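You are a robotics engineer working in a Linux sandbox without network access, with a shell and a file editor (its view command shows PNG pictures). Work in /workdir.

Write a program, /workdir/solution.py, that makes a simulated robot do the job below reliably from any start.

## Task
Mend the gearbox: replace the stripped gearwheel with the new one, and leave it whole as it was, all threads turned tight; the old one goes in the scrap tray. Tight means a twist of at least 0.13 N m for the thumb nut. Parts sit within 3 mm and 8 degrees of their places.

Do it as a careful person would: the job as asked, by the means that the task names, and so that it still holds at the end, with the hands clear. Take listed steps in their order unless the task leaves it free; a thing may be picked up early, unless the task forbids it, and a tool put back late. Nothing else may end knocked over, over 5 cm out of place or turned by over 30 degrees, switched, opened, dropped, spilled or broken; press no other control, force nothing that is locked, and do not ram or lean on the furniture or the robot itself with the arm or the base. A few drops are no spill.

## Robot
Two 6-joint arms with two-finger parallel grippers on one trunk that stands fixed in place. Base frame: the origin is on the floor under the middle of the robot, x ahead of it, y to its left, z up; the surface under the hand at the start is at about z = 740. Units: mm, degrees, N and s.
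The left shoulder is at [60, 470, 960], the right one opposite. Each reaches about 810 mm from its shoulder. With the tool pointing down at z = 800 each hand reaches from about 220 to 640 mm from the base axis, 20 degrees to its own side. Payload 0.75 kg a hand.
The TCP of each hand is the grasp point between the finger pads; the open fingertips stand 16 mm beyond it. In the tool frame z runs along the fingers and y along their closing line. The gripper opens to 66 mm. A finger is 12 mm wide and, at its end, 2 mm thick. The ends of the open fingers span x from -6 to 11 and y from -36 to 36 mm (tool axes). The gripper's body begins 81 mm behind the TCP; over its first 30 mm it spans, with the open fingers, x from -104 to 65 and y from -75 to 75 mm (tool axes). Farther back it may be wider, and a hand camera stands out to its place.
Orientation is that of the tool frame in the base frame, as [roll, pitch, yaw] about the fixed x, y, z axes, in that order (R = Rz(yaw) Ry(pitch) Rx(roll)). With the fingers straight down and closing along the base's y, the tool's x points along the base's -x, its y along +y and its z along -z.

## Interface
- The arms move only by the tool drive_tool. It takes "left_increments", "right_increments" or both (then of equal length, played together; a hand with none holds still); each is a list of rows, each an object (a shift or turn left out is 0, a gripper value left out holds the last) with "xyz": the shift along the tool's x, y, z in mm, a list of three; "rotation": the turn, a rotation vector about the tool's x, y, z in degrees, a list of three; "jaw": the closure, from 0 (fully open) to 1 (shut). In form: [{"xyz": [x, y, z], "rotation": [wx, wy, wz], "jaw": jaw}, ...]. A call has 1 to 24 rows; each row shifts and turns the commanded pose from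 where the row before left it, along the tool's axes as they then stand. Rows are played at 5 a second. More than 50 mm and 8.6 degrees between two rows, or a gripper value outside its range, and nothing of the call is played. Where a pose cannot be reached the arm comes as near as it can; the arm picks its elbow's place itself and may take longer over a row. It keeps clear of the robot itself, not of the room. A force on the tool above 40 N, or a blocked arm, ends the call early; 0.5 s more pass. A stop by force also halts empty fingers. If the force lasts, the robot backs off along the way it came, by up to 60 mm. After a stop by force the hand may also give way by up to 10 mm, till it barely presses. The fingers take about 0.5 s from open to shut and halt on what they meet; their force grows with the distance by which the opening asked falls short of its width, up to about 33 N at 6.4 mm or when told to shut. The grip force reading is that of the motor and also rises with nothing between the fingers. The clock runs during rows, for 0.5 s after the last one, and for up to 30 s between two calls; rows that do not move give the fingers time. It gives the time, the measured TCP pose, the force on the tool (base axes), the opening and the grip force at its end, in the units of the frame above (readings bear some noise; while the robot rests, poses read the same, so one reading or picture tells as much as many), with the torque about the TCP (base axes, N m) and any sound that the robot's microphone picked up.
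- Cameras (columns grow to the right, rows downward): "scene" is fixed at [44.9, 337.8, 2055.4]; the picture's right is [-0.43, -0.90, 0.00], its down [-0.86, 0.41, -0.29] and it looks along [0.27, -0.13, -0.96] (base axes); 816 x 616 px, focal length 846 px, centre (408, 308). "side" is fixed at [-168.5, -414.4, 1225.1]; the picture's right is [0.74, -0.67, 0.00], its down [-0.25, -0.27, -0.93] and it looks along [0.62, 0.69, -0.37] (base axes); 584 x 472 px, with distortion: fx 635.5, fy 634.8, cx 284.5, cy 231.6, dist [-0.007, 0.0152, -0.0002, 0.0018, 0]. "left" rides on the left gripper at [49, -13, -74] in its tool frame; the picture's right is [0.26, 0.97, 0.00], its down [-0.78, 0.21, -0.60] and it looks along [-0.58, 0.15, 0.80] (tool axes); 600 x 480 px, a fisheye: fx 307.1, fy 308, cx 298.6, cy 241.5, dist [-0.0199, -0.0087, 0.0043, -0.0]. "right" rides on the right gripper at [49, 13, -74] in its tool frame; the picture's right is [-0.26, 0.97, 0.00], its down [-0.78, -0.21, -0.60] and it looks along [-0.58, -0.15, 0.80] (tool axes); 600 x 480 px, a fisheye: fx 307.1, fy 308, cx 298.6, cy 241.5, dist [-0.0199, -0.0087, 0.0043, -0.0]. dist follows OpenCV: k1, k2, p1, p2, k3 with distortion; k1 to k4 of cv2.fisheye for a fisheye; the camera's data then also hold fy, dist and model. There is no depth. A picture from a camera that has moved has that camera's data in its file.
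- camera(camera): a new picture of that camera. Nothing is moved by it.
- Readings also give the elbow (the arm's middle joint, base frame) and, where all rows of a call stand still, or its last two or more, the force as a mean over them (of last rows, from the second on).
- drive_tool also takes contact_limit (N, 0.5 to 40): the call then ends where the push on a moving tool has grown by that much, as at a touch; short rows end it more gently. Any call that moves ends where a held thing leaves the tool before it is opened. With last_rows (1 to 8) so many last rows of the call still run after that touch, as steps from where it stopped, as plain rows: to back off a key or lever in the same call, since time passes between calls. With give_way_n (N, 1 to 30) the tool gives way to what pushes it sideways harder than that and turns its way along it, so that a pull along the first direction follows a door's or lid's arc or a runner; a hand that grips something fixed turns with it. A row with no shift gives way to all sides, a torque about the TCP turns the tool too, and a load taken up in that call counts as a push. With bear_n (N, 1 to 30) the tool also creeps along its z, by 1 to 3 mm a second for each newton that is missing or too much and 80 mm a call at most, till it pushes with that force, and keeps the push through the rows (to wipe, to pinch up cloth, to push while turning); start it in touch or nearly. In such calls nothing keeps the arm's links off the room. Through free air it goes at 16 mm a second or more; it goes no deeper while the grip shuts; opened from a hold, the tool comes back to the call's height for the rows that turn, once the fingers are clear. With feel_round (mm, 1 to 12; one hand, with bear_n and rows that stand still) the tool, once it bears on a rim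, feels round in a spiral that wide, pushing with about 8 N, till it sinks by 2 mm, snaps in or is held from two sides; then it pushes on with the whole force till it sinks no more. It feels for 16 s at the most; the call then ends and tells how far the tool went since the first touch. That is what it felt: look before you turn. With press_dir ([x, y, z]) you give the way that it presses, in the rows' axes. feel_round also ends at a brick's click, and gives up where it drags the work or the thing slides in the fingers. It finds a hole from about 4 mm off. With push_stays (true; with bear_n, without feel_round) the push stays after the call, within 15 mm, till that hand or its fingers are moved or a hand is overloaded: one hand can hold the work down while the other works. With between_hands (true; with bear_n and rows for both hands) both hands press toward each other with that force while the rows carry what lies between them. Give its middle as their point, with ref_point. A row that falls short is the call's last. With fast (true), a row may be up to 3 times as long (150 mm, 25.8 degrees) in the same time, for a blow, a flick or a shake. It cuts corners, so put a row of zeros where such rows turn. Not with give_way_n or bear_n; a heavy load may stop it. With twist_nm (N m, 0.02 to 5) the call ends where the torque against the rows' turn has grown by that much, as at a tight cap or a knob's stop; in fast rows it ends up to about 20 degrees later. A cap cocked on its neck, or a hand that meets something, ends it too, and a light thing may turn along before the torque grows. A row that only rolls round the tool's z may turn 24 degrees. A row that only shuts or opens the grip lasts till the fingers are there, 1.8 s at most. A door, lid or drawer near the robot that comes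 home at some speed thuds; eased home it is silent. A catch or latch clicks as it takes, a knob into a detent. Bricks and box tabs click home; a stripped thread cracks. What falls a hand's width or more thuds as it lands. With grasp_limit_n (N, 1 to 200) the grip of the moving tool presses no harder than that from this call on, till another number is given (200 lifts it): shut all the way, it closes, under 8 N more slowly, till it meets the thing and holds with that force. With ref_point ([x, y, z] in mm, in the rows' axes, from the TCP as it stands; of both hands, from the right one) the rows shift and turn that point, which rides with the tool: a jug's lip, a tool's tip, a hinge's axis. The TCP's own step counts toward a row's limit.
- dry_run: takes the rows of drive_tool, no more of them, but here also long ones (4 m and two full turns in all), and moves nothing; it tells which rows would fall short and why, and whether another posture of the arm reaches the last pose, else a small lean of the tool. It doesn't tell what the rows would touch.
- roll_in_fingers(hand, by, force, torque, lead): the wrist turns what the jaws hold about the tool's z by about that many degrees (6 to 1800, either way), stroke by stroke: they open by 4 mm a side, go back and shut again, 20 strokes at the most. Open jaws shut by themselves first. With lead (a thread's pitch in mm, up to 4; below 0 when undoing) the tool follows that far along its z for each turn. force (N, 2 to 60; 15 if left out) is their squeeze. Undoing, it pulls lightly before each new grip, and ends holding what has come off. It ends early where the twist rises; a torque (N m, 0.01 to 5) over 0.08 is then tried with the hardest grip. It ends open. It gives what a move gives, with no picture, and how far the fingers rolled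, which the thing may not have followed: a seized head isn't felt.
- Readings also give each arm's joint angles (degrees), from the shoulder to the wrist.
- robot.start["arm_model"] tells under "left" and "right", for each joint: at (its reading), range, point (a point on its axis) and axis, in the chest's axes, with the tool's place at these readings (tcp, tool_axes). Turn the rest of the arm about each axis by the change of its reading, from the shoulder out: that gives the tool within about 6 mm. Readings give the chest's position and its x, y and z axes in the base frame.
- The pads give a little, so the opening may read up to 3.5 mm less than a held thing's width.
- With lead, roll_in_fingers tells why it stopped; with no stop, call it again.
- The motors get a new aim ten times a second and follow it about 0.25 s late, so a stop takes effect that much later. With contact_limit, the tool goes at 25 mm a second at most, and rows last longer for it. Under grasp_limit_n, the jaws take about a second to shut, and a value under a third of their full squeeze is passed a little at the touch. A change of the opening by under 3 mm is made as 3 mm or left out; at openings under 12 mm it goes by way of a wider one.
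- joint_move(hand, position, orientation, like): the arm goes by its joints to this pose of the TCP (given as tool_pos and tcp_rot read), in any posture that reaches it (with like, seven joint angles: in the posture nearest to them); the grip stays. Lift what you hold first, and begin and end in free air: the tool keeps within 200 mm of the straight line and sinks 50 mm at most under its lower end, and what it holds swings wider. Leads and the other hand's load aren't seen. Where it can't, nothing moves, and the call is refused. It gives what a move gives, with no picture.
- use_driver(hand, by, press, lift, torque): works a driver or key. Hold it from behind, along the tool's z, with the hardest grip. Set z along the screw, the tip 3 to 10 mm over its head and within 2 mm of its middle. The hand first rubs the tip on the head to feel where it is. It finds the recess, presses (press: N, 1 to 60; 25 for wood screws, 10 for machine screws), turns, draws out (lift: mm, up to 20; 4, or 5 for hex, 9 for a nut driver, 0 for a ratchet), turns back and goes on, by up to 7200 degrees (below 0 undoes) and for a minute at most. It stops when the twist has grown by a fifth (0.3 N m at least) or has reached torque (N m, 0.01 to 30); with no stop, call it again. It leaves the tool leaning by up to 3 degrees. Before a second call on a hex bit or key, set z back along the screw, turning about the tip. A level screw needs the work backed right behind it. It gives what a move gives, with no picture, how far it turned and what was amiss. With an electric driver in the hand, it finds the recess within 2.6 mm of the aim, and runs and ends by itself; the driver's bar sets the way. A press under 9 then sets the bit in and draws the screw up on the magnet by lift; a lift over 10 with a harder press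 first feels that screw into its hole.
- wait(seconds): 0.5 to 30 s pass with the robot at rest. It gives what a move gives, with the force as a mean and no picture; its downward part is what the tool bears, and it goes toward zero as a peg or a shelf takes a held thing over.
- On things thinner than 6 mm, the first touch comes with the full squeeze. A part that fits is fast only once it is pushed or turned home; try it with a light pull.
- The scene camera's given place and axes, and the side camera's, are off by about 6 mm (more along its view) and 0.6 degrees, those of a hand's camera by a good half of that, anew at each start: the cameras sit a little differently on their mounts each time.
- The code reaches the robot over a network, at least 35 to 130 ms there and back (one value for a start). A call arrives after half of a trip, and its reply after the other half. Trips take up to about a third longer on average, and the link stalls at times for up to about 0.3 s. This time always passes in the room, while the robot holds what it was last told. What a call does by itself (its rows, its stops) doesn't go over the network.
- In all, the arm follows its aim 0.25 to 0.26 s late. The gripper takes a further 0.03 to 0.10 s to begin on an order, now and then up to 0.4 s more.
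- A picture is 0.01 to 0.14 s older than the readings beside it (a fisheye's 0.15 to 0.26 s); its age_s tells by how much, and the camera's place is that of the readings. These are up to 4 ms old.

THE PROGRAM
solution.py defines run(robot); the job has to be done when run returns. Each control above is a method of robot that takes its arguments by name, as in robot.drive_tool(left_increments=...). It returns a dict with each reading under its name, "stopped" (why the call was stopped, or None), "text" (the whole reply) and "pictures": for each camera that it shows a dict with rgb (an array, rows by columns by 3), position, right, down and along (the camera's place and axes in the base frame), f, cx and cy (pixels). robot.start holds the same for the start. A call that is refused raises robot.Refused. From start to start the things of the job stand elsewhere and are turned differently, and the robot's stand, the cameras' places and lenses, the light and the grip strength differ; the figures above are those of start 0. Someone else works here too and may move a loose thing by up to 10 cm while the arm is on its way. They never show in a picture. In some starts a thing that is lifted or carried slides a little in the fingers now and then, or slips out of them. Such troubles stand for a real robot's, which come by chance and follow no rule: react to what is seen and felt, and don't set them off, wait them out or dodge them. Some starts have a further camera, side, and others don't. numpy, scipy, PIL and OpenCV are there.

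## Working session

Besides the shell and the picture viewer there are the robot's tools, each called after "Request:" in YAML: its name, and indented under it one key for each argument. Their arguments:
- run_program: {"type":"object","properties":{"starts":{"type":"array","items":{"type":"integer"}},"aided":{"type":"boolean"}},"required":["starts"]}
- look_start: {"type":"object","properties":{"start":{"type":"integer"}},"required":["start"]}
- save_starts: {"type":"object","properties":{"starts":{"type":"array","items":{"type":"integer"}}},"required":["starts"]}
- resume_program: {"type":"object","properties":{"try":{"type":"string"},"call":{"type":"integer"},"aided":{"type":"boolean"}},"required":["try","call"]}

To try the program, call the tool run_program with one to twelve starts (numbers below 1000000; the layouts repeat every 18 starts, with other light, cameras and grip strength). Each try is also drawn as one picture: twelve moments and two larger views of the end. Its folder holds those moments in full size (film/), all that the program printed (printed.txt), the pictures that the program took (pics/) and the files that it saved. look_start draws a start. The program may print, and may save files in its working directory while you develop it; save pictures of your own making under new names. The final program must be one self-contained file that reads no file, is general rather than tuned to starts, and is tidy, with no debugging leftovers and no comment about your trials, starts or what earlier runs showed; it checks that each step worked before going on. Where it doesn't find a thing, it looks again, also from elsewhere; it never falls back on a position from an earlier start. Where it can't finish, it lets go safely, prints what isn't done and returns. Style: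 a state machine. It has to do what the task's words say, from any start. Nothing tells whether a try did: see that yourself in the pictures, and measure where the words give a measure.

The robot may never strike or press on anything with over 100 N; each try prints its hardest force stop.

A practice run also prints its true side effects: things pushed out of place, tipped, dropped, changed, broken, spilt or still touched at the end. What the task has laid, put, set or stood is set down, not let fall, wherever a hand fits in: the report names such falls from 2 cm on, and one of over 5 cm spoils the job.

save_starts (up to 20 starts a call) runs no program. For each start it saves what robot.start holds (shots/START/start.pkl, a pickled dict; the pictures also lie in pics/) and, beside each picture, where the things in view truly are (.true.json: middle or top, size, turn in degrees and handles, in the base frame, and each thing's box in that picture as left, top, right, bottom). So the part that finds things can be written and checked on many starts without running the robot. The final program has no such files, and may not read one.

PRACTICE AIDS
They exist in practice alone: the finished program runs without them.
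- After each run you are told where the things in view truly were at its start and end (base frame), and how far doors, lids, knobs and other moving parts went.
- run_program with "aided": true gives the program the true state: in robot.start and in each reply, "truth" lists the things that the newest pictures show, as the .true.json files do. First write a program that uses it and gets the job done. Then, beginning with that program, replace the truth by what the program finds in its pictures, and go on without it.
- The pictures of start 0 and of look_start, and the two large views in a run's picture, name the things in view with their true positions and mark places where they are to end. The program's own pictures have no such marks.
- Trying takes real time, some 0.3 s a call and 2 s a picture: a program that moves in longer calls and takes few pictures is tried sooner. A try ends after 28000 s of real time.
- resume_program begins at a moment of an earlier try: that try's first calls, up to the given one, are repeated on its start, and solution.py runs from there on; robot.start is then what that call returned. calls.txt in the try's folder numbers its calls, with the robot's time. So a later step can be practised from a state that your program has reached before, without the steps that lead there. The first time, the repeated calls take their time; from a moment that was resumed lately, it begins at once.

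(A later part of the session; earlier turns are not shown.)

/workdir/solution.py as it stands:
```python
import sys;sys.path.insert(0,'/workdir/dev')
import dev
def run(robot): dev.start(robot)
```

```bash
cd /workdir/dev; python build.py; cd ..; wc solution.py; sed -n 1,420p solution.py
```

```text
/workdir/solution.py 1978 lines
 1977 11377 92815 solution.py
"""Mends the gearbox: nuts and bearing bar off, stripped gearwheel to the scrap tray, new one on, bar on, nuts tight.

The hand cameras measure everything relative to the fingers by fitting the parts' outlines to the pictures.
`Job` is the state machine; `Cell` knows what is where and handles parts; `Arm` steers one soft, sticky arm.
"""
import itertools
from collections import Counter
from contextlib import suppress
from dataclasses import dataclass, replace
from enum import Enum

import cv2
import numpy as np
from scipy.spatial.transform import Rotation

# ------------------------------------------------------------------ geometry


def frame(R=None, p=(0, 0, 0)):
    M = np.eye(4)
    if R is not None:
        M[:3, :3] = R
    M[:3, 3] = p
    return M


def turn(v):
    """Rotation matrix of a rotation vector in degrees."""
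    return cv2.Rodrigues(np.radians(np.asarray(v, float)))[0]


def turn_of(R):
    return Rotation.from_matrix(R).as_rotvec(degrees=True)


def rot_z(angle):
    return turn((0, 0, angle))


def shift(x=0.0, y=0.0, z=0.0):
    return frame(p=(x, y, z))


def twist(x):
    return frame(turn(x[3:]), x[:3])


def inv(M):
    return frame(M[:3, :3].T, -M[:3, :3].T @ M[:3, 3])


def apply(M, P):
    return np.asarray(P, float) @ M[:3, :3].T + M[:3, 3]


def gap(A, B):
    """Shift and turn, in base axes, that lead from pose A to pose B."""
    return np.r_[B[:3, 3] - A[:3, 3], turn_of(B[:3, :3] @ A[:3, :3].T)]


def moved(M, d):
    return frame(turn(d[3:]) @ M[:3, :3], M[:3, 3] + d[:3])


def raised(M, height):
    return shift(z=height) @ M


def norm(v):
    return float(np.linalg.norm(v))


def unit(v):
    return np.asarray(v, float) / max(norm(v), 1e-9)


def wrap(angle, period=360.0):
    return (angle + period / 2) % period - period / 2


def heading(v):
    return float(np.degrees(np.arctan2(v[1], v[0])))


def tilt_of(M):
    """The angle of a frame's z from straight up."""
    return float(np.degrees(np.arccos(np.clip(M[2, 2], -1, 1))))


def lean_of(M):
    """The angle of a frame's z from straight down."""
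    return 180 - tilt_of(M)


def pointing_down(yaw):
    """Fingers straight down; at yaw 0 they close along y and the camera is on the robot's side."""
    return rot_z(yaw) @ np.diag([-1.0, 1.0, -1.0])


def yaw_of(tool):
    return heading(tool[:3, 1]) - 90


def turned_like(M, other):
    """The pose of a thing that looks the same from both ends, with its x toward that of another pose."""
    return M @ frame(rot_z(180 * (M[:3, 0] @ other[:3, 0] < 0)))


def levelled(M, height=None):
    return frame(rot_z(heading(M[:3, 0])), (M[0, 3], M[1, 3], M[2, 3] if height is None else height))


# ------------------------------------------------------------------ pictures


class Picture:
    """One camera image with its lens model; `pose` is the camera in the frame of the caller."""

    def __init__(self, data):
        self.rgb = np.ascontiguousarray(data["rgb"])
        self.height, self.width = self.rgb.shape[:2]
        self.focal = np.array([data["f"], data.get("fy", data["f"])], float)
        self.centre = np.array([data["cx"], data["cy"]], float)
        self.fisheye = data.get("model") == "fisheye"
        self.dist = np.asarray(data["dist"], float) if "dist" in data else np.zeros(5)
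        u, _, v = np.linalg.svd(np.stack([data["right"], data["down"], data["along"]], 1))
        self.pose = frame(u @ v, data["position"])
        self.soft = cv2.GaussianBlur(np.sqrt(self.rgb.astype(np.float32) / 255), (0, 0), 0.7)
        self.blocked = np.zeros((self.height, self.width), bool)
        if self.fisheye:
            rows, cols = np.mgrid[:self.height, :self.width]
            self.blocked = np.hypot(cols - self.centre[0], rows - self.centre[1]) > 1.03 * self.focal[0]
        self._edge_maps = None

    def pixels(self, X):
        """Pixels of points given in the camera's frame."""
        k = self.dist
        if self.fisheye:
            r = np.hypot(X[..., 0], X[..., 1]) + 1e-9
            t = np.arctan2(r, X[..., 2])
            t2 = np.minimum(t * t, 2.5)
            xy = X[..., :2] * (t * (1 + t2 * (k[0] + t2 * (k[1] + t2 * (k[2] + t2 * k[3])))) / r)[..., None]
        else:
            z = np.maximum(X[..., 2], 1.0)
            x, y = X[..., 0] / z, X[..., 1] / z
            r2 = np.minimum(x * x + y * y, 1.0)
            s = 1 + r2 * (k[0] + r2 * (k[1] + r2 * k[4]))
            xy = np.stack([x * s + 2 * k[2] * x * y + k[3] * (r2 + 2 * x * x),
                           y * s + k[2] * (r2 + 2 * y * y) + 2 * k[3] * x * y], -1)
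        return xy * self.focal + self.centre

    def project(self, P):
        return self.pixels(apply(inv(self.pose), P))

    def inside(self, u, margin=3):
        return (u[..., 0] > margin) & (u[..., 0] < self.width - 1 - margin) \
            & (u[..., 1] > margin) & (u[..., 1] < self.height - 1 - margin)

    def shows(self, u):
        ok = self.inside(u)
        ok[ok] = ~self.blocked[u[ok][:, 1].astype(int), u[ok][:, 0].astype(int)]
        return ok

    def edge_maps(self):
        """Softened edge strength for eight directions of the edge's normal."""
        if self._edge_maps is None:
            gx, gy = cv2.Sobel(self.soft, cv2.CV_32F, 1, 0) / 8, cv2.Sobel(self.soft, cv2.CV_32F, 0, 1) / 8
            maps = []
            for a in np.arange(8) * np.pi / 8:
                g = np.linalg.norm(gx * float(np.cos(a)) + gy * float(np.sin(a)), axis=2)
                g = cv2.GaussianBlur(cv2.dilate(np.minimum(g / 0.06, 1), np.ones((3, 3))), (0, 0), 1.2)
                g[self.blocked] = 0.25
                maps.append(g)
            self._edge_maps = np.array(maps)
        return self._edge_maps


def edge_strengths(image, centres, normal, tooth):
    """The contrast across an edge at rows of places. For a toothed edge, `tooth` is its pitch in pixels.

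    Coarse teeth are found by the ripple that they make along the edge, which is strongest on the pitch circle.
    """
    def sample(rows, along, across):
        shifts = (normal[rows, ::-1] * (1, -1) * along + normal[rows] * across) * np.maximum(tooth[rows, None], 3)
        q = (centres[rows] + shifts[:, None]).astype(np.float32)
        colours = cv2.remap(image, q[..., 0], q[..., 1], cv2.INTER_LINEAR, borderMode=cv2.BORDER_REPLICATE)
        return colours.reshape(*q.shape[:2], -1)

    g = np.zeros(centres.shape[:2])
    for rows, across, gain in ((tooth <= 3, 0.167, 0.2), ((tooth > 3) & (tooth <= 7), 0.38, 0.1)):
        if rows.any():
            contrast = sum(sample(rows, t, across) - sample(rows, t, -across) for t in np.arange(-2, 3) / 5)
            g[rows] = gain * np.linalg.norm(contrast, axis=2)
    rows = tooth > 7
    if rows.any():
        ripple = sum(sample(rows, t, across) * np.exp(2j * np.pi * t)
                     for t in np.arange(-3.5, 4) / 8 for across in (-0.2, 0, 0.2))
        g[rows] = 0.15 * np.linalg.norm(ripple, axis=2)
    return g


def nearest_edges(image, u, normal, reach, tooth=0.0):
    """Distance along each normal to the likeliest edge, and that edge's strength."""
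    steps = np.arange(-reach - 0.5, reach + 0.51, 0.5)
    g = edge_strengths(image, u[:, None] + steps[None, :, None] * normal[:, None], normal, tooth + np.zeros(len(u)))
    peak = (g[:, 1:-1] >= g[:, 2:]) & (g[:, 1:-1] > g[:, :-2])
    merit = np.where(peak, np.sqrt(g[:, 1:-1]) * np.exp(-0.5 * (steps[1:-1] / (0.7 * reach)) ** 2), 0)
    k, i = merit.argmax(1) + 1, np.arange(len(u))
    a, b, c = g[i, k - 1], g[i, k], g[i, k + 1]
    found = merit.max(1) > 0
    distance = steps[k] + 0.25 * (a - c) / np.minimum(a - 2 * b + c, -1e-9)
    return np.where(found, distance, 0), np.where(found, b, 0)


# ------------------------------------------------------------------ solids and their outlines


def line_points(a, b, weight, count):
    """Rows of point, tangent, weight and tooth pitch along a straight edge."""
    t = (np.arange(count) + 0.5) / count
    return np.c_[a + t[:, None] * (b - a), np.tile([*unit(b - a), weight, 0], (count, 1))]


class Solid:
    """An upright box (half = two half sides) or cylinder (half = radius).

    Four weights tell how well its edges show: the near face's outline, that face's crease toward the eye, the far
    face's outline and the upright outline. With all of them 0 it only hides things. One without thickness is
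    a mark on a face, and shows from above or, with `under`, from below.
    """

    def __init__(self, x, y, z0, z1, half, weights=(1.0, 0.5, 1.0, 1.0), tooth=0.0, under=False):
        self.at = np.array([x, y, 0.0])
        self.z0, self.z1, self.half, self.weights, self.under = z0, z1, half, weights, under
        self.round = np.isscalar(half)
        if self.round:
            a = np.linspace(0, 2 * np.pi, int(np.clip(4 * half, 12, 56)), endpoint=False)
            self.rim = np.c_[half * np.cos(a), half * np.sin(a), 0 * a, -np.sin(a), np.cos(a), 0 * a, 0 * a, 0 * a + tooth]
        else:
            corners = np.array([(1, 1, 0), (-1, 1, 0), (-1, -1, 0), (1, -1, 0)]) * (*half, 0)
            self.rim = np.vstack([line_points(a, b, 1.0, int(np.clip(norm(b - a) / 2, 6, 36)))
                                  for a, b in zip(corners, np.roll(corners, -1, 0))])
        self.rim[:, :3] += self.at

    def outline(self, eye):
        """Rows of point, tangent and weight of the edges that face the eye."""
        face, crease, far_face, upright = self.weights
        thick, from_below = self.z1 > self.z0, eye[2] < (self.z0 + self.z1) / 2
        if not thick and from_below != self.under:
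            return self.rim[:0]
        facing = np.cross(eye - self.rim[:, :3], self.rim[:, 3:6])[:, 2] > 0
        near, far = self.rim.copy(), self.rim[facing]
        near[:, 2], far[:, 2] = (self.z0, self.z1) if from_below else (self.z1, self.z0)
        near[:, 6], far[:, 6] = np.where(facing & thick, crease, face), far_face * thick
        parts = [near, far]
        e = (eye - self.at)[:2]
        if self.round:
            turns = np.arctan2(e[1], e[0]) + np.array([1, -1]) * np.arccos(min(1.0, self.half / max(norm(e), 1e-6)))
            feet = self.half * np.c_[np.cos(turns), np.sin(turns)] if facing.any() else []
        else:
            feet = [c for c in np.array([(1, 1), (-1, 1), (-1, -1), (1, -1)]) * self.half
                    if ((e - c) * c > 0).sum() == 1]
        for x, y in feet if self.z1 - self.z0 > 4 else []:
            parts.append(line_points(self.at + (x, y, self.z0), self.at + (x, y, self.z1), upright,
                                     int((self.z1 - self.z0) / 2)))
        rows = np.vstack(parts)
        return rows[rows[:, 6] > 0]

    def distance(self, P):
        """How far points lie beside or above it."""
        d = P[:, :2] - self.at[:2]
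        beside = np.linalg.norm(d, axis=1) - self.half if self.round else (np.abs(d) - self.half).max(1)
        return np.maximum(beside, P[:, 2] - self.z1)

    def hides(self, eye, P, skin=0.4):
        if self.z1 - self.z0 <= 2 * skin:
            return np.zeros(len(P), bool)
        D = P - eye
        D = np.where(np.abs(D) < 1e-9, 1e-9, D)
        e = eye - self.at
        a, b = (self.z0 + skin - e[2]) / D[:, 2], (self.z1 - skin - e[2]) / D[:, 2]
        enter, leave = np.minimum(a, b), np.maximum(a, b)
        if self.round:
            aa, bb = (D[:, :2] ** 2).sum(1), D[:, :2] @ e[:2]
            root = bb * bb - aa * (e[:2] @ e[:2] - (self.half - skin) ** 2)
            span = np.sqrt(np.maximum(root, 0))
            enter = np.maximum(enter, (-bb - span) / aa)
            leave = np.where(root > 0, np.minimum(leave, (-bb + span) / aa), -1)
        else:
            for i in (0, 1):
                a, b = (skin - self.half[i] - e[i]) / D[:, i], (self.half[i] - skin - e[i]) / D[:, i]
                enter, leave = np.maximum(enter, np.minimum(a, b)), np.minimum(leave, np.maximum(a, b))
        return (enter < leave) & (enter < 1) & (leave > 0)


def seen_outline(picture, solids, pose, others=()):
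    """The outline points of a body that neither it nor the other (solids, pose) bodies hide."""
    eye = (inv(pose) @ picture.pose)[:3, 3]
    rows = np.vstack([solid.outline(eye) for solid in solids])
    keep = np.ones(len(rows), bool)
    for body, place, skin in [(solids, pose, 0.4)] + [(s, p, -1.0) for s, p in others]:
        there = inv(place) @ pose
        P, e = apply(there, rows[:, :3]), apply(there, eye)
        for solid in body:
            keep &= ~solid.hides(e, P, skin)
    return rows[keep]


def outline_pixels(picture, rows, pose):
    M = inv(picture.pose) @ pose
    u = picture.pixels(apply(M, rows[:, :3]))
    t = picture.pixels(apply(M, rows[:, :3] + 0.2 * rows[:, 3:6])) - u
    length = np.linalg.norm(t, axis=1) + 1e-12
    return u, t[:, ::-1] * (1, -1) / length[:, None], rows[:, 7] * length / 0.2


def edge_jacobian(picture, rows, pose, u, normal):
    M = inv(picture.pose) @ pose
    return np.stack([((picture.pixels(apply(M @ twist(e * 0.01), rows[:, :3])) - u) * normal).sum(1) / 0.01
                     for e in np.eye(6)], 1)


def refine(picture, solids, pose, prior, spread, others=(), reaches=(7, 5, 3.5, 2.5, 2, 2)):
    """Pulls a body's outline onto the picture's edges. Gives its pose and the share that matches.

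    `spread` (mm and degrees, in the body's axes) tells how far it may plausibly lie from `prior`.
    """
    hold = np.diag(1 / np.asarray(spread, float) ** 2)
    score = 0.0
    for reach in reaches:
        rows = seen_outline(picture, solids, pose, others)
        u, normal, tooth = outline_pixels(picture, rows, pose)
        ok = picture.shows(u)
        if ok.sum() < 12:
            return pose, 0.0
        rows, u, normal = rows[ok], u[ok], normal[ok]
        distance, strength = nearest_edges(picture.soft, u, normal, reach, tooth[ok])
        trust = rows[:, 6] * np.clip(strength / 0.04, 0, 1)
        J = edge_jacobian(picture, rows, pose, u, normal)
        back = inv(pose) @ prior
        back = np.r_[back[:3, 3], turn_of(back[:3, :3])]
        x = np.zeros(6)
        for _ in range(6):
            w = trust / (1 + ((distance - J @ x) / (0.25 * reach)) ** 2)
            x = np.linalg.solve(J.T @ (w[:, None] * J) + hold, J.T @ (w * distance) + hold @ back)
        pose = pose @ twist(x)
        score = (trust * np.exp(-0.5 * ((distance - J @ x) / 0.8) ** 2)).sum() / (rows[:, 6].sum() + 3)
    return pose, float(score)


def slide(picture, solids, pose, radius, others=()):
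    """Shifts a body across the view, by up to `radius` pixels, to where its outline meets most edges."""
    rows = seen_outline(picture, solids, pose, others)
    u, normal, _ = outline_pixels(picture, rows, pose)
    ok = picture.inside(u)
    if ok.sum() < 12:
        return 0.0, pose
    rows, u, normal = rows[ok], u[ok], normal[ok]
    maps = np.pad(picture.edge_maps(), ((0, 0), (radius, radius), (radius, radius)), constant_values=0.25)
    bins = np.round(np.arctan2(normal[:, 1], normal[:, 0]) / np.pi * 8).astype(int) % 8
    votes = np.zeros((2 * radius + 1, 2 * radius + 1), np.float32)
    for (x, y), k, w in zip(np.round(u).astype(int), bins, rows[:, 6]):
        votes += w * maps[k, y:y + 2 * radius + 1, x:x + 2 * radius + 1]
    row, col = np.unravel_index(votes.argmax(), votes.shape)
    X = apply(inv(picture.pose) @ pose, rows[:, :3])
    J = np.stack([(picture.pixels(X @ turn(e * 0.01).T) - u).ravel() / 0.01 for e in np.eye(3)], 1)
    swing = np.linalg.lstsq(J, np.tile((col - radius, row - radius), len(u)), rcond=None)[0]
    return votes.max() / rows[:, 6].sum(), picture.pose @ frame(turn(swing)) @ inv(picture.pose) @ pose


def best_fit(fits):
    return max(fits, key=lambda fit: fit[1])


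def locate(picture, solids, guess, spread, others=(), radius=0, yaws=(0,), heights=(0,), tries=3):
    """Best fit near a guess; with a radius, a coarse search comes first."""
    starts = []
    if radius:
        starts = [slide(picture, solids, guess @ frame(rot_z(yaw), (0, 0, dz)), radius, others)
                  for yaw in yaws for dz in heights]
        starts = [pose for _, pose in sorted(starts, key=lambda s: -s[0])[:tries]]
    return best_fit(refine(picture, solids, start, guess, spread, others) for start in [guess] + starts)


# ------------------------------------------------------------------ fingers

# Silhouette edges of a finger in tool axes, y counted outward from its gripping face:
# the tip, the edge away from the camera and the outer ridge.
FINGER_EDGES = np.array([[(6.3, 0.3, 16.4), (-1.2, 0.3, 16.0)],
                         [(-2.8, 0.5, 13.9), (-20.8, 5.3, -35.9)],
                         [(8.0, 2.6, 14.0), (16.0, 19.3, -24.7)]])
FINGER_SHAPE = np.array([(-30, 8, -62), (-2.1, 0.2, 16), (7.6, 1.2, 16.4), (16, 19, -24), (21, 26, -36),
                         (18, 46, -50), (0, 70, -75), (-30, 40, -70)], float)


def on_finger(points, side, opening):
    return np.asarray(points, float) * (1, side, 1) + (0, side * opening / 2, 0)


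def finger_outline(opening):
    return np.vstack([line_points(*on_finger(edge, side, opening), 1.0, count)
                      for side in (-1, 1) for edge, count in zip(FINGER_EDGES, (10, 22, 20))])


def mask_fingers(picture, mount, opening):
    mask = np.zeros((picture.height, picture.width), np.uint8)
    for side in (-1, 1):
        corners = on_finger(FINGER_SHAPE, side, opening)
        border = np.vstack([np.linspace(a, b, 8) for a, b in zip(corners, np.roll(corners, -1, 0))])
        cv2.fillPoly(mask, [np.round(picture.pixels(apply(inv(mount), border))).astype(np.int32)], 1)
    picture.blocked = picture.blocked | (cv2.dilate(mask, np.ones((7, 7))) > 0)


def fit_mount(views, mount):
    """The hand camera's true place on its gripper, from (picture, opening) views of the fingers."""
    shades = [np.minimum(picture.soft.max(2), 0.6) for picture, _ in views]
    outlines = [finger_outline(opening) for _, opening in views]
    grid = np.stack(np.meshgrid(*[np.arange(-10, 10.1, 1.0)] * 3), -1).reshape(-1, 1, 3)
    votes = 0
    for (picture, _), shade, rows in zip(views, shades, outlines):
```

```bash
cd /workdir; sed -n 420,900p solution.py
```

```text
    for (picture, _), shade, rows in zip(views, shades, outlines):
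        strength = np.hypot(cv2.Sobel(shade, cv2.CV_32F, 1, 0), cv2.Sobel(shade, cv2.CV_32F, 0, 1))
        strength = cv2.GaussianBlur(np.minimum(strength, 0.4), (0, 0), 1.5)
        u = picture.pixels(apply(inv(mount), rows[::2, :3] - grid)).astype(np.float32)
        votes = votes + cv2.remap(strength, u[..., 0], u[..., 1], cv2.INTER_LINEAR).sum(1)
    x = np.r_[grid[votes.argmax(), 0], 0, 0, 0]
    hold = np.diag(1 / np.array([3, 3, 3, 0.25, 0.25, 0.25]) ** 2)
    for reach in (4, 3, 2, 2):
        Js, ds, ws = [], [], []
        for (picture, _), shade, rows in zip(views, shades, outlines):
            picture.pose = moved(mount, x)
            u, normal, _ = outline_pixels(picture, rows, np.eye(4))
            distance, strength = nearest_edges(shade, u, normal, reach)
            Js.append(np.stack([((picture.pixels(apply(inv(moved(mount, x + e * 0.01)), rows[:, :3])) - u)
                                 * normal).sum(1) / 0.01 for e in np.eye(6)], 1))
            ds.append(distance)
            ws.append(np.clip(strength / 0.05, 0, 1))
        J, distance, trust = np.vstack(Js), np.concatenate(ds), np.concatenate(ws)
        step = np.zeros(6)
        for _ in range(5):
            w = trust / (1 + ((distance - J @ step) / (0.25 * reach)) ** 2)
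            step = np.linalg.solve(J.T @ (w[:, None] * J) + hold, J.T @ (w * distance) - hold @ x)
        x = x + step
    return moved(mount, x), float(np.mean(trust * (np.abs(distance - J @ step) < 1)))


# ------------------------------------------------------------------ arms

JOINTS = [0, 1, 3, 4, 5, 6]
ROLL_RANGE = 174.0
ROLL_RUN_UP = 1.5  # the roll sticks too hard for smaller steps, so it backs off first
FULL_OPENING = 66.0
EASY_SPAN = 575.0  # from shoulder to wrist; an arm that is stretched farther steers badly
# Degrees by which a joint's command must lead it before it moves down (first row) or up (second row).
BREAKAWAY = np.array([[-0.11, -1.85, -0.8, -0.17, -0.17, -0.15],
                      [0.11, -0.35, -0.25, 0.17, 0.17, 0.15]])
LANDING_SCATTER = np.array([0.07, 0.17, 0.17, 0.1, 0.14, 0.1])
ROLL_FRICTION = 0.05  # N m
OFFSET_SPREAD = np.array([0.3, 0.5, 0.5, 2.0, 2.0, 0.1])
TOLERANCE = np.array([0.6, 0.6, 1.4, 0.8, 0.8])


class Trouble(Exception):
    """A step has not worked. `go_back` names an earlier one that has to be done again."""

    def __init__(self, message, go_back=None):
        super().__init__(message)
        self.go_back = go_back


def row_step(row):
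    return frame(turn(row.get("rotation", (0, 0, 0))), row.get("xyz", (0, 0, 0)))


def rows_through(aim, poses):
    """The fewest rows of drive_tool that lead from an aim through some poses, rounded as the robot rounds them."""
    rows = []
    for pose in poses:
        start, d = aim, gap(aim, pose)
        count = int(max(norm(d[:3]) / 48, norm(d[3:]) / 8.4)) + 1
        for k in range(1, count + 1):
            step = inv(aim) @ moved(start, d * k / count)
            rows.append({"xyz": step[:3, 3].round(1).tolist(), "rotation": turn_of(step[:3, :3]).round(2).tolist()})
            aim = aim @ row_step(rows[-1])
    return rows


def jaw_for(opening):
    return float(np.clip(1 - opening / FULL_OPENING, 0, 1))


def designed_mount(side):
    """The hand camera in its tool's frame."""
    mirror = 1 if side == "left" else -1
    along, right = unit((-0.5765, 0.153 * mirror, 0.8025)), np.array((0.2565 * mirror, 0.9665, 0))
    right = unit(right - along * (right @ along))
    return frame(np.stack([right, np.cross(along, right), along], 1), (48.3, -12.85 * mirror, -74.05))


class Arm:
    """One arm. Its joints are soft and stick, so it is steered joint by joint around their friction."""

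    def __init__(self, robot, side):
        self.robot, self.side = robot, side
        model = robot.start["arm_model"][side]
        chest = np.array(robot.start["chest position"], float)
        self.zero = np.array(model["at"], float)[JOINTS]
        self.points = np.array(model["point"], float)[JOINTS] + chest
        self.axes = np.array([unit(a) for a in np.array(model["axis"], float)[JOINTS]])
        self.tool = frame(Rotation.from_matrix(np.array(model["tool_axes"]).T).as_matrix(), chest + model["tcp"])
        self.shoulder = self.points[1]
        self.hand_length = (self.tool[:3, 3] - self.points[4]) @ self.tool[:3, 2]
        self.clockwise = np.sign(self.axes[5] @ self.tool[:3, 2])
        self.mount = designed_mount(side)
        self.breakaway = BREAKAWAY.copy()
        self.offsets = np.zeros(6)
        self.roll_known = False
        self.roll_samples = [(2.0, 0.28)]
        self.load = None
        self.take(robot.start)
        self.aim = self.read

    def take(self, reply):
        key = self.side + "_"
        self.reply = reply
        self.read = frame(Rotation.from_euler("xyz", reply[key + "tcp_rot"], degrees=True).as_matrix(),
                          reply[key + "tool_pos"])
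        self.joints = self.solve(self.read, np.array(reply[key + "joint angles"], float)[JOINTS])
        self.opening = float(reply[key + "gripper_width"])
        self.torque = float(np.array(reply[key + "moment"]) @ -self.read[:3, 2])

    def forward(self, q):
        """The tool's pose at these joint angles, and its Jacobian."""
        M, axes, points = np.eye(4), [], []
        for axis, point, angle in zip(self.axes, self.points, q - self.zero):
            axes.append(M[:3, :3] @ axis)
            points.append(apply(M, point))
            R = turn(axis * angle)
            M = M @ frame(R, point - R @ point)
        M = M @ self.tool
        axes = np.array(axes)
        return M, np.vstack([np.radians(np.cross(axes, M[:3, 3] - np.array(points))).T, axes.T])

    def solve(self, goal, q):
        q = np.array(q, float)
        for _ in range(40):
            M, J = self.forward(q)
            d = gap(M, goal)
            if np.abs(d).max() < 0.01:
                break
            step = np.linalg.solve(J.T @ J + 0.003 * np.eye(6), J.T @ d)
            q += step * min(1.0, 15 / np.abs(step).max())
            q[2] = max(q[2], 6.0)
        return q

    def posture(self, goal):
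        """Joint readings for a true pose of the tool."""
        q = self.solve(goal, self.joints + self.offsets) - self.offsets
        q[5] = np.clip(wrap(q[5]), -ROLL_RANGE, ROLL_RANGE)
        return q

    @property
    def pose(self):
        """Where the tool truly is, as far as the pictures have told."""
        return self.forward(self.joints + self.offsets)[0]

    def correct(self, seen):
        """Sets the joints' offsets so that the tool has the height and the lean at which it was seen."""
        for _ in range(3):
            M, J = self.forward(self.joints + self.offsets)
            K = J[2:5] * OFFSET_SPREAD
            self.offsets += OFFSET_SPREAD * (K.T @ np.linalg.solve(K @ K.T, gap(M, seen)[2:5]))

    def reach(self, point):
        return norm((np.asarray(point) - self.shoulder)[:2])

    def bearing(self, point):
        return heading(np.asarray(point) - self.shoulder)

    def span(self, pose):
        return norm(apply(pose, (0, 0, -self.hand_length)) - self.shoulder)

    def sync(self):
        """Gives the arm a fresh command where it stands, so that its aim is known."""
        aim = self.command(self.joints, 0)
        position, angles = aim[:3, 3].round(1), Rotation.from_matrix(aim[:3, :3]).as_euler("xyz", degrees=True).round(1)
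        self.aim = frame(Rotation.from_euler("xyz", angles, degrees=True).as_matrix(), position)
        self.take(self.robot.joint_move(hand=self.side, position=position.tolist(), orientation=angles.tolist(),
                                        like=np.insert(self.joints, 2, 0.0).tolist()))

    def drive(self, rows, **options):
        for first in range(0, len(rows), 24):
            part = rows[first:first + 24]
            self.take(self.robot.drive_tool(**{self.side + "_increments": part}, **options))
            for row in part:
                self.aim = self.aim @ row_step(row)
            stopped = self.reply["stopped"]
            if stopped:
                self.sync()
                raise Trouble(f"the {self.side} arm was stopped: {stopped}")

    def command(self, q, way):
        """The aim that holds the joints at q, each about to move down (way -1), up (1) or neither (0)."""
        lead = self.breakaway.mean(0) + way * np.diff(self.breakaway, axis=0)[0] / 2
        lead[1] *= max(0.5, self.reach(self.forward(q)[0][:3, 3]) / 500)
        return self.forward(q + lead)[0]

    def path(self, q, step):
        """Joint angles along the straight way to posture q."""
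        A, B = self.read, self.forward(q)[0]
        change = q - self.joints
        roll = (change[5] - change[0]) * self.axes[0, 2]
        swing = turn_of(B[:3, :3] @ (A[:3, :3] @ rot_z(roll)).T)
        way = B[:3, 3] - A[:3, 3]
        count = int(max(1, np.ceil(norm(way) / step), np.ceil((abs(roll) + norm(swing)) / 7)))
        postures = [self.joints]
        for t in np.arange(1, count) / count:
            postures.append(self.solve(frame(turn(swing * t) @ A[:3, :3] @ rot_z(roll * t), A[:3, 3] + way * t),
                                       postures[-1]))
        return postures + [q]

    def go(self, q, step=30.0, opening=None, learn=True, run_up=False):
        """Leads each joint past its friction to q, then eases the command so that nothing creeps."""
        before = self.joints
        postures = self.path(q, step)
        ways = np.clip(np.diff(postures, axis=0) / 0.02, -1, 1)
        aims = [self.command(p, way) for p, way in zip(postures[1:], ways)]
        if len(ways) > 1:
            aims.insert(0, self.command(before, ways[0]))
        if run_up and 0.02 < abs(q[5] - before[5]) < ROLL_RUN_UP:
            aims.insert(0, self.command(before - ROLL_RUN_UP * np.sign(q - before) * (0, 0, 0, 0, 0, 1), 0))
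        aims += [aims[-1], aims[-1], self.command(q, 0)]
        rows = rows_through(self.aim, aims)
        if opening is not None:
            rows[0]["jaw"] = jaw_for(opening)
        self.drive(rows)
        if learn and np.abs(q - before)[:5].max() < 4:
            for j in np.flatnonzero(np.abs(ways[-1][:5]) == 1):
                self.breakaway[int(ways[-1][j] > 0), j] += np.clip(0.35 * (q - self.joints)[j], -0.15, 0.15)

    def move(self, goal, **options):
        self.go(self.posture(goal), **options)

    def settle(self, goal, loose=1.0, tries=6, drift=(0, 0, 0), yaw=3.0):
        """Trims the pose with as few joints as will do, since every joint that moves lands a little off.

        Before a dip, `drift` is the dip's sideways shift for each mm of height: an error along it does no harm.
        """
        weigh = np.eye(6)
        weigh[:2, 2] = -np.asarray(drift)[:2]
        weigh /= np.append(TOLERANCE, yaw)[:, None]
        for attempt in range(tries + 1):
            d = weigh @ gap(self.pose, goal)
            if max(norm(d[:2]) / loose, abs(d[2]) / max(loose, 1), norm(d[3:5]) / 1.5, abs(d[5])) < 1.2:
                return True
            if attempt == tries:
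                return False
            if np.abs(d).max() > 8:
                self.move(goal, step=10)
                continue
            J = weigh @ self.forward(self.joints + self.offsets)[1]
            choices = []
            for used in itertools.product((0, 1), repeat=6):
                K = J * used
                change = np.linalg.solve(K.T @ K + 0.05 * np.eye(6), K.T @ d)
                choices.append((norm(d - K @ change) ** 2 + norm(K * LANDING_SCATTER) ** 2, used, change))
            self.go(self.joints + min(choices[1:])[2], run_up=True)

    def drift(self, point):
        """How a point that rides with the tool moves for each mm that the shoulder alone raises it."""
        axis = rot_z(self.axes[0, 2] * (self.joints - self.zero)[0]) @ self.axes[1]
        way = np.cross(axis, point - self.shoulder)
        return way / way[2]

    def dip(self, depth):
        """Lowers the tool with the shoulder alone, so that no other joint adds its scatter."""
        q = self.joints.copy()
        q[1] -= depth / self.forward(q)[1][2, 1]
        self.go(q, step=3.0, learn=False)

    def spin(self, angle, sink=0.0):
        """Rolls the tool about its own axis, clockwise as seen from the wrist.

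        With `sink` at 1 the arm is on the point of sinking; with more it presses, by some 5 N for each 1 more.
        """
        count = int(abs(angle) / 21) + 1
        rows = rows_through(self.aim, [self.command(self.joints, np.array((0, -sink, 0, 0, 0, 0)))]) if sink else []
        self.drive(rows + [{"rotation": [0, 0, round(angle / count, 2)]}] * count + [{}])

    def felt_twist(self):
        """The torque on what the fingers have just turned.

        Its reading is noisy and the roll's lag behind its aim is not, so the readings serve to scale the lag.
        """
        lag = self.clockwise * (self.solve(self.aim, self.joints) - self.joints)[5]
        self.roll_samples.append((lag, self.torque))
        lags, torques = np.array(self.roll_samples).T
        return lag * (lags @ torques) / (lags @ lags) - ROLL_FRICTION

    def relax(self):
        self.drive(rows_through(self.aim, [self.command(self.joints, 0)]))

    def open(self, opening):
        self.drive([{"jaw": jaw_for(opening)}, {}])

    def shut(self, force):
        self.drive([{"jaw": 1.0}, {}], grasp_limit_n=force)

    def picture(self):
        picture = Picture(self.robot.camera(camera=self.side)["pictures"][self.side])
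        picture.pose = self.pose @ self.mount
        mask_fingers(picture, self.mount, self.opening)
        return picture

    def calibrate(self):
        """Measures how the camera sits on its mount, by the fingers at two openings."""
        views = []
        for opening in (30, FULL_OPENING):
            self.open(opening)
            self.drive([{}, {}])
            views.append((Picture(self.robot.camera(camera=self.side)["pictures"][self.side]), self.opening))
        self.mount, score = fit_mount(views, designed_mount(self.side))
        return score


# ------------------------------------------------------------------ the parts, in mm

TABLE_TOP, BOARD_TOP = 740.0, 749.0
STUD_X, STUD_TOP = 62.0, 101.0
PIN_X, PIN_TOP = 17.0, 83.5
PLATE_TOP = 48.35
GEAR_SEAT, BAR_SEAT, NUT_SEAT = 60.0, 77.0, 87.0
THREAD_LENGTH, THREAD_PITCH = 6.0, 1.0
UNSEEN = (0, 0, 0, 0)


def disc(x, y, z, radius, weight=1.0, under=False):
    return Solid(x, y, z, z, radius, (weight, 0, 0, 0), under=under)


def nut_solids(x=0.0, z=0.0):
    return [Solid(x, 0, z + 4.7, z + 13.3, 13.15, (0, 0, 0.5, 0.5)),
            disc(x, 0, z + 14, 12.35, 1.5), disc(x, 0, z + 14, 3.2, 2)]


def bar_solids(z=0.0):
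    return [Solid(0, 0, z, z + 10, (72.6, 10.6), (1, 0.4, 0.6, 1))] \
        + [disc(x, 0, z + 10, 2.55) for x in (-PIN_X, PIN_X)] + [disc(x, 0, z + 10, 3.3) for x in (-STUD_X, STUD_X)]


def gear_solids(x=0.0, z=0.0, weight=1.0):
    return [Solid(x, 0, z, z + 10.2, 24.9, (weight, 0.7 * weight, 0, 0), tooth=3.1),
            Solid(x, 0, z + 10.2, z + 16, 7.75, (0.5, 0.5, 0.5, 0)), disc(x, 0, z + 16, 2.3, 2 * weight)]


# What shows of a part only once it has fallen over.
NUT_COLLAR = Solid(0, 0, 0, 4, 6.9, (1, 0.7, 0.7, 0))
NUT_UNDERSIDE = [NUT_COLLAR, disc(0, 0, 4, 12.35, 1.5, True), disc(0, 0, 0, 3.3, 2, True)]
GEAR_UNDERSIDE = [Solid(0, 0, 0, 10.2, 24.9, (0, 0, 0.5, 0.5), tooth=3.1), disc(0, 0, 0, 2.3, 2, True)]


def gearbox_solids(gear, bar, nuts):
    """The gearbox about the middle of its foot, x toward the gearwheel; `nuts` maps a stud to its nut's rise."""
    solids = [Solid(0, 0, 0, 8.6, (78, 36), (1, 0.2, 1, 1)), Solid(0, 0, 46.7, PLATE_TOP, (71.57, 29.55), (1, 0.5, 0.5, 0)),
              Solid(-PIN_X, 0, 50, 58, 22.0, (0.3, 0, 0, 0), tooth=3.1), Solid(-PIN_X, 0, 58, 71, 11, UNSEEN),
              Solid(-46, 0, 50, 58, 7.1, (0.3, 0, 0, 0), tooth=3.1),
              Solid(PIN_X, 0, PLATE_TOP, GEAR_SEAT, 5.87, (1, 0.5, 0.5, 0.5))]
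    solids += [disc(i * 64.6, j * 22.3, PLATE_TOP, 3.2, 0.3) for i in (1, -1) for j in (1, -1)]
    for x in (-STUD_X, STUD_X):
        solids.append(Solid(x, 0, PLATE_TOP, BAR_SEAT, 5.22, (1, 1, 1, 1)))
        if x in nuts:
            solids += nut_solids(x, NUT_SEAT + nuts[x])
        else:
            solids += [Solid(x, 0, BAR_SEAT, STUD_TOP - 0.7, 2.92, (1, 0, 0, 1)), disc(x, 0, STUD_TOP, 2.0)]
    if gear:
        solids += gear_solids(PIN_X, GEAR_SEAT, 0.3)
    if bar:
        return solids + bar_solids(BAR_SEAT)[:3]
    for x in (-PIN_X, PIN_X):
        solids += [Solid(x, 0, GEAR_SEAT, PIN_TOP - 0.7, 2.3, (0, 0, 0, 1)), disc(x, 0, PIN_TOP, 1.47, 1.5)]
    return solids


# ------------------------------------------------------------------ finding things by colour and shape

EDGE_ON = 0.25  # a disc that is foreshortened to less than this would match any straight edge
BLUE, RED, YELLOW, WHITE = (-1, 0, 1), (1, -1, 0), (0, 1, -1), (0, 0, 1)


@dataclass
class Look:
    """How a thing stands out from above: its size and height, a hue (weights of log colours) and how much."""
    half: object
    top: float
    hue: tuple
    contrast: float
    cell: float
    symmetry: float = 0.0

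    def probes(self):
        """Pairs of points just inside and outside the outline."""
        rim = Solid(0, 0, 0, 0, self.half).rim
        rim = rim[np.linspace(0, len(rim) - 1, 36).astype(int)]
        outward = rim[:, [4, 3, 5]] * (1, -1, 0) * np.resize((1.3, 3.0), 36)[:, None] * self.cell
        return np.stack([rim[:, :3] - outward, rim[:, :3] + outward], 1)


BOARD_LOOK = Look((230, 120), 0, YELLOW, 0.25, 4.0, 180)
TRAY_LOOK = Look((50, 50), 20, RED, 0.4, 3.0, 90)
GEARBOX_LOOK = Look((49, 11), 87, BLUE, 0.35, 2.0, 180)
BAR_LOOK = Look((73, 11), 10, BLUE, 0.35, 2.0, 180)
NEW_GEAR_LOOK = Look(24.5, 9, WHITE, 0.3, 2.0)
OLD_GEAR_LOOK = Look(24.5, 9, YELLOW, 0.3, 2.0)
NUT_LOOK = Look(13.0, 11, YELLOW, 0.3, 1.5)


def log_colours(picture, pixels):
    """Log colours at an array of pixels; NaN where the picture does not show them."""
    u = pixels.astype(np.float32)
    colours = np.log(cv2.remap(picture.soft, u[..., 0], u[..., 1], cv2.INTER_LINEAR) ** 2 + 0.03)
    colours[~picture.shows(u)] = np.nan
    return colours


def level_grid(centre, cells, cell, height):
    steps = np.arange(-cells, cells + 1) * cell
    x, y = np.meshgrid(centre[0] + steps, centre[1] + steps, indexing="ij")
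    return np.stack([x, y, np.full_like(x, height)], -1)


def find_shapes(picture, look, centre, radius, floor, least=0.45):
    """(score, pose) of the places within `radius` where the thing may stand, the likeliest first."""
    probes = look.probes() / look.cell
    cells, border = int(radius / look.cell), int(np.linalg.norm(probes, axis=2).max()) + 2
    hue = log_colours(picture, picture.project(level_grid(centre, cells + border, look.cell, floor + look.top))) @ look.hue
    hue = (hue / look.contrast).astype(np.float32)
    size = 2 * cells + 1
    step = np.degrees(1.5 / border)
    yaws = np.arange(0, look.symmetry, step) if look.symmetry else np.zeros(1)
    best, best_yaw = np.zeros((size, size), np.float32), np.zeros((size, size))
    for yaw in yaws:
        score = np.zeros_like(best)
        for (i, j, _), (k, m, _) in np.round(probes @ rot_z(yaw).T).astype(int) + border:
            contrast = hue[i:i + size, j:j + size] - hue[k:k + size, m:m + size]
            score += np.clip(cv2.patchNaNs(contrast, 0.2), -0.5, 1)
        score = cv2.GaussianBlur(score / len(probes), (0, 0), 0.8)
        best_yaw[score > best] = yaw
        best = np.maximum(best, score)
    places = level_grid(centre, cells, look.cell, floor)
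    peaks = (best >= cv2.dilate(best, np.ones((15, 15)))) & (best > least) \
        & (np.linalg.norm(places[..., :2] - centre[:2], axis=2) < radius)
    found = [(float(best[i, j]), frame(rot_z(best_yaw[i, j]), places[i, j])) for i, j in np.argwhere(peaks)]
    return sorted(found, key=lambda f: -f[0])


def fallen_places(picture, look, centre, radius, floors):
    """Poses at which a part may have come to rest on one of some levels, flat or on its edge."""
    looks = [look] if look.symmetry else [look, replace(look, half=(look.half, 8), top=look.half, symmetry=180)]
    found = [(score - 0.1 * (shape is not look), raised(pose, shape.top - look.top)) for shape in looks for floor in floors
             for score, pose in find_shapes(picture, shape, centre, radius, floor, 0.45)[:5]]
    return [pose for _, pose in sorted(found, key=lambda f: -f[0])]


def stands_out(picture, look, solid, pose):
    """The share of a solid's surroundings from which it differs by the part's hue."""
    u = picture.project(apply(pose, np.vstack([solid.rim[:, :3] + (0, 0, z) for z in (solid.z0, solid.z1)])))
    hull = cv2.convexHull(u.astype(np.float32))[:, 0]
    border = np.vstack([np.linspace(a, b, int(norm(b - a)) + 1) for a, b in zip(hull, np.roll(hull, -1, 0))])
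    spokes = border - border.mean(0)
    inner, outer = (log_colours(picture, border[None] + step)[0] @ look.hue
                    for step in (-0.35 * spokes, 5 * spokes / np.linalg.norm(spokes, axis=1)[:, None]))
    contrast = (np.percentile(np.nan_to_num(inner, nan=-9), 70) - outer) / look.contrast
    return float(np.mean(np.nan_to_num(np.clip(contrast, 0, 1), nan=0.4)))


def any_way_up(picture, solids, boss, place):
    """Likely (pose, merit) pairs of a part that is seen at about this place, whichever way it is tilted.

    The two sides of a round part differ only by the `boss` on one of them, so that counts extra.
    """
    def facing(pose):
        return unit(eye - pose[:3, 3]) @ pose[:3, 2]

    middle, free = np.array((0, 0, 7.0)), (10, 10, 10, 8, 8, 5)
    point, eye = apply(place, middle), picture.pose[:3, 3]
    rough, fits = [], []
    for tilt in (0, 20, 40, 65, 90, 115, 140, 160, 180) if boss else (0, 15, 30):
        for way in np.linspace(0, 360, int(14 * np.sin(np.radians(tilt))) + 1, endpoint=False):
            R = turn(rot_z(way) @ (tilt, 0, 0)) @ place[:3, :3]
            _, start = slide(picture, solids, frame(R, point - R @ middle), 14)
            rough.append(refine(picture, solids, start, start, free, (), (5, 3.5, 2.5, 2)))
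    rough.sort(key=lambda fit: -fit[1])
    for side in (1, -1):
        for start in [pose for pose, _ in rough if side * facing(pose) > EDGE_ON][:4]:
            pose, merit = refine(picture, solids, start, start, free)
            if boss and side * (boss.z0 - middle[2]) > 0:
                merit += 0.7 * (refine(picture, [boss], pose, pose, [0.1] * 6, (), (2,))[1] - 0.25)
            if side * facing(pose) > EDGE_ON:
                fits.append((pose, merit + 0.05 * (abs(wrap(tilt_of(pose), 90)) < 8)))
    return fits
```

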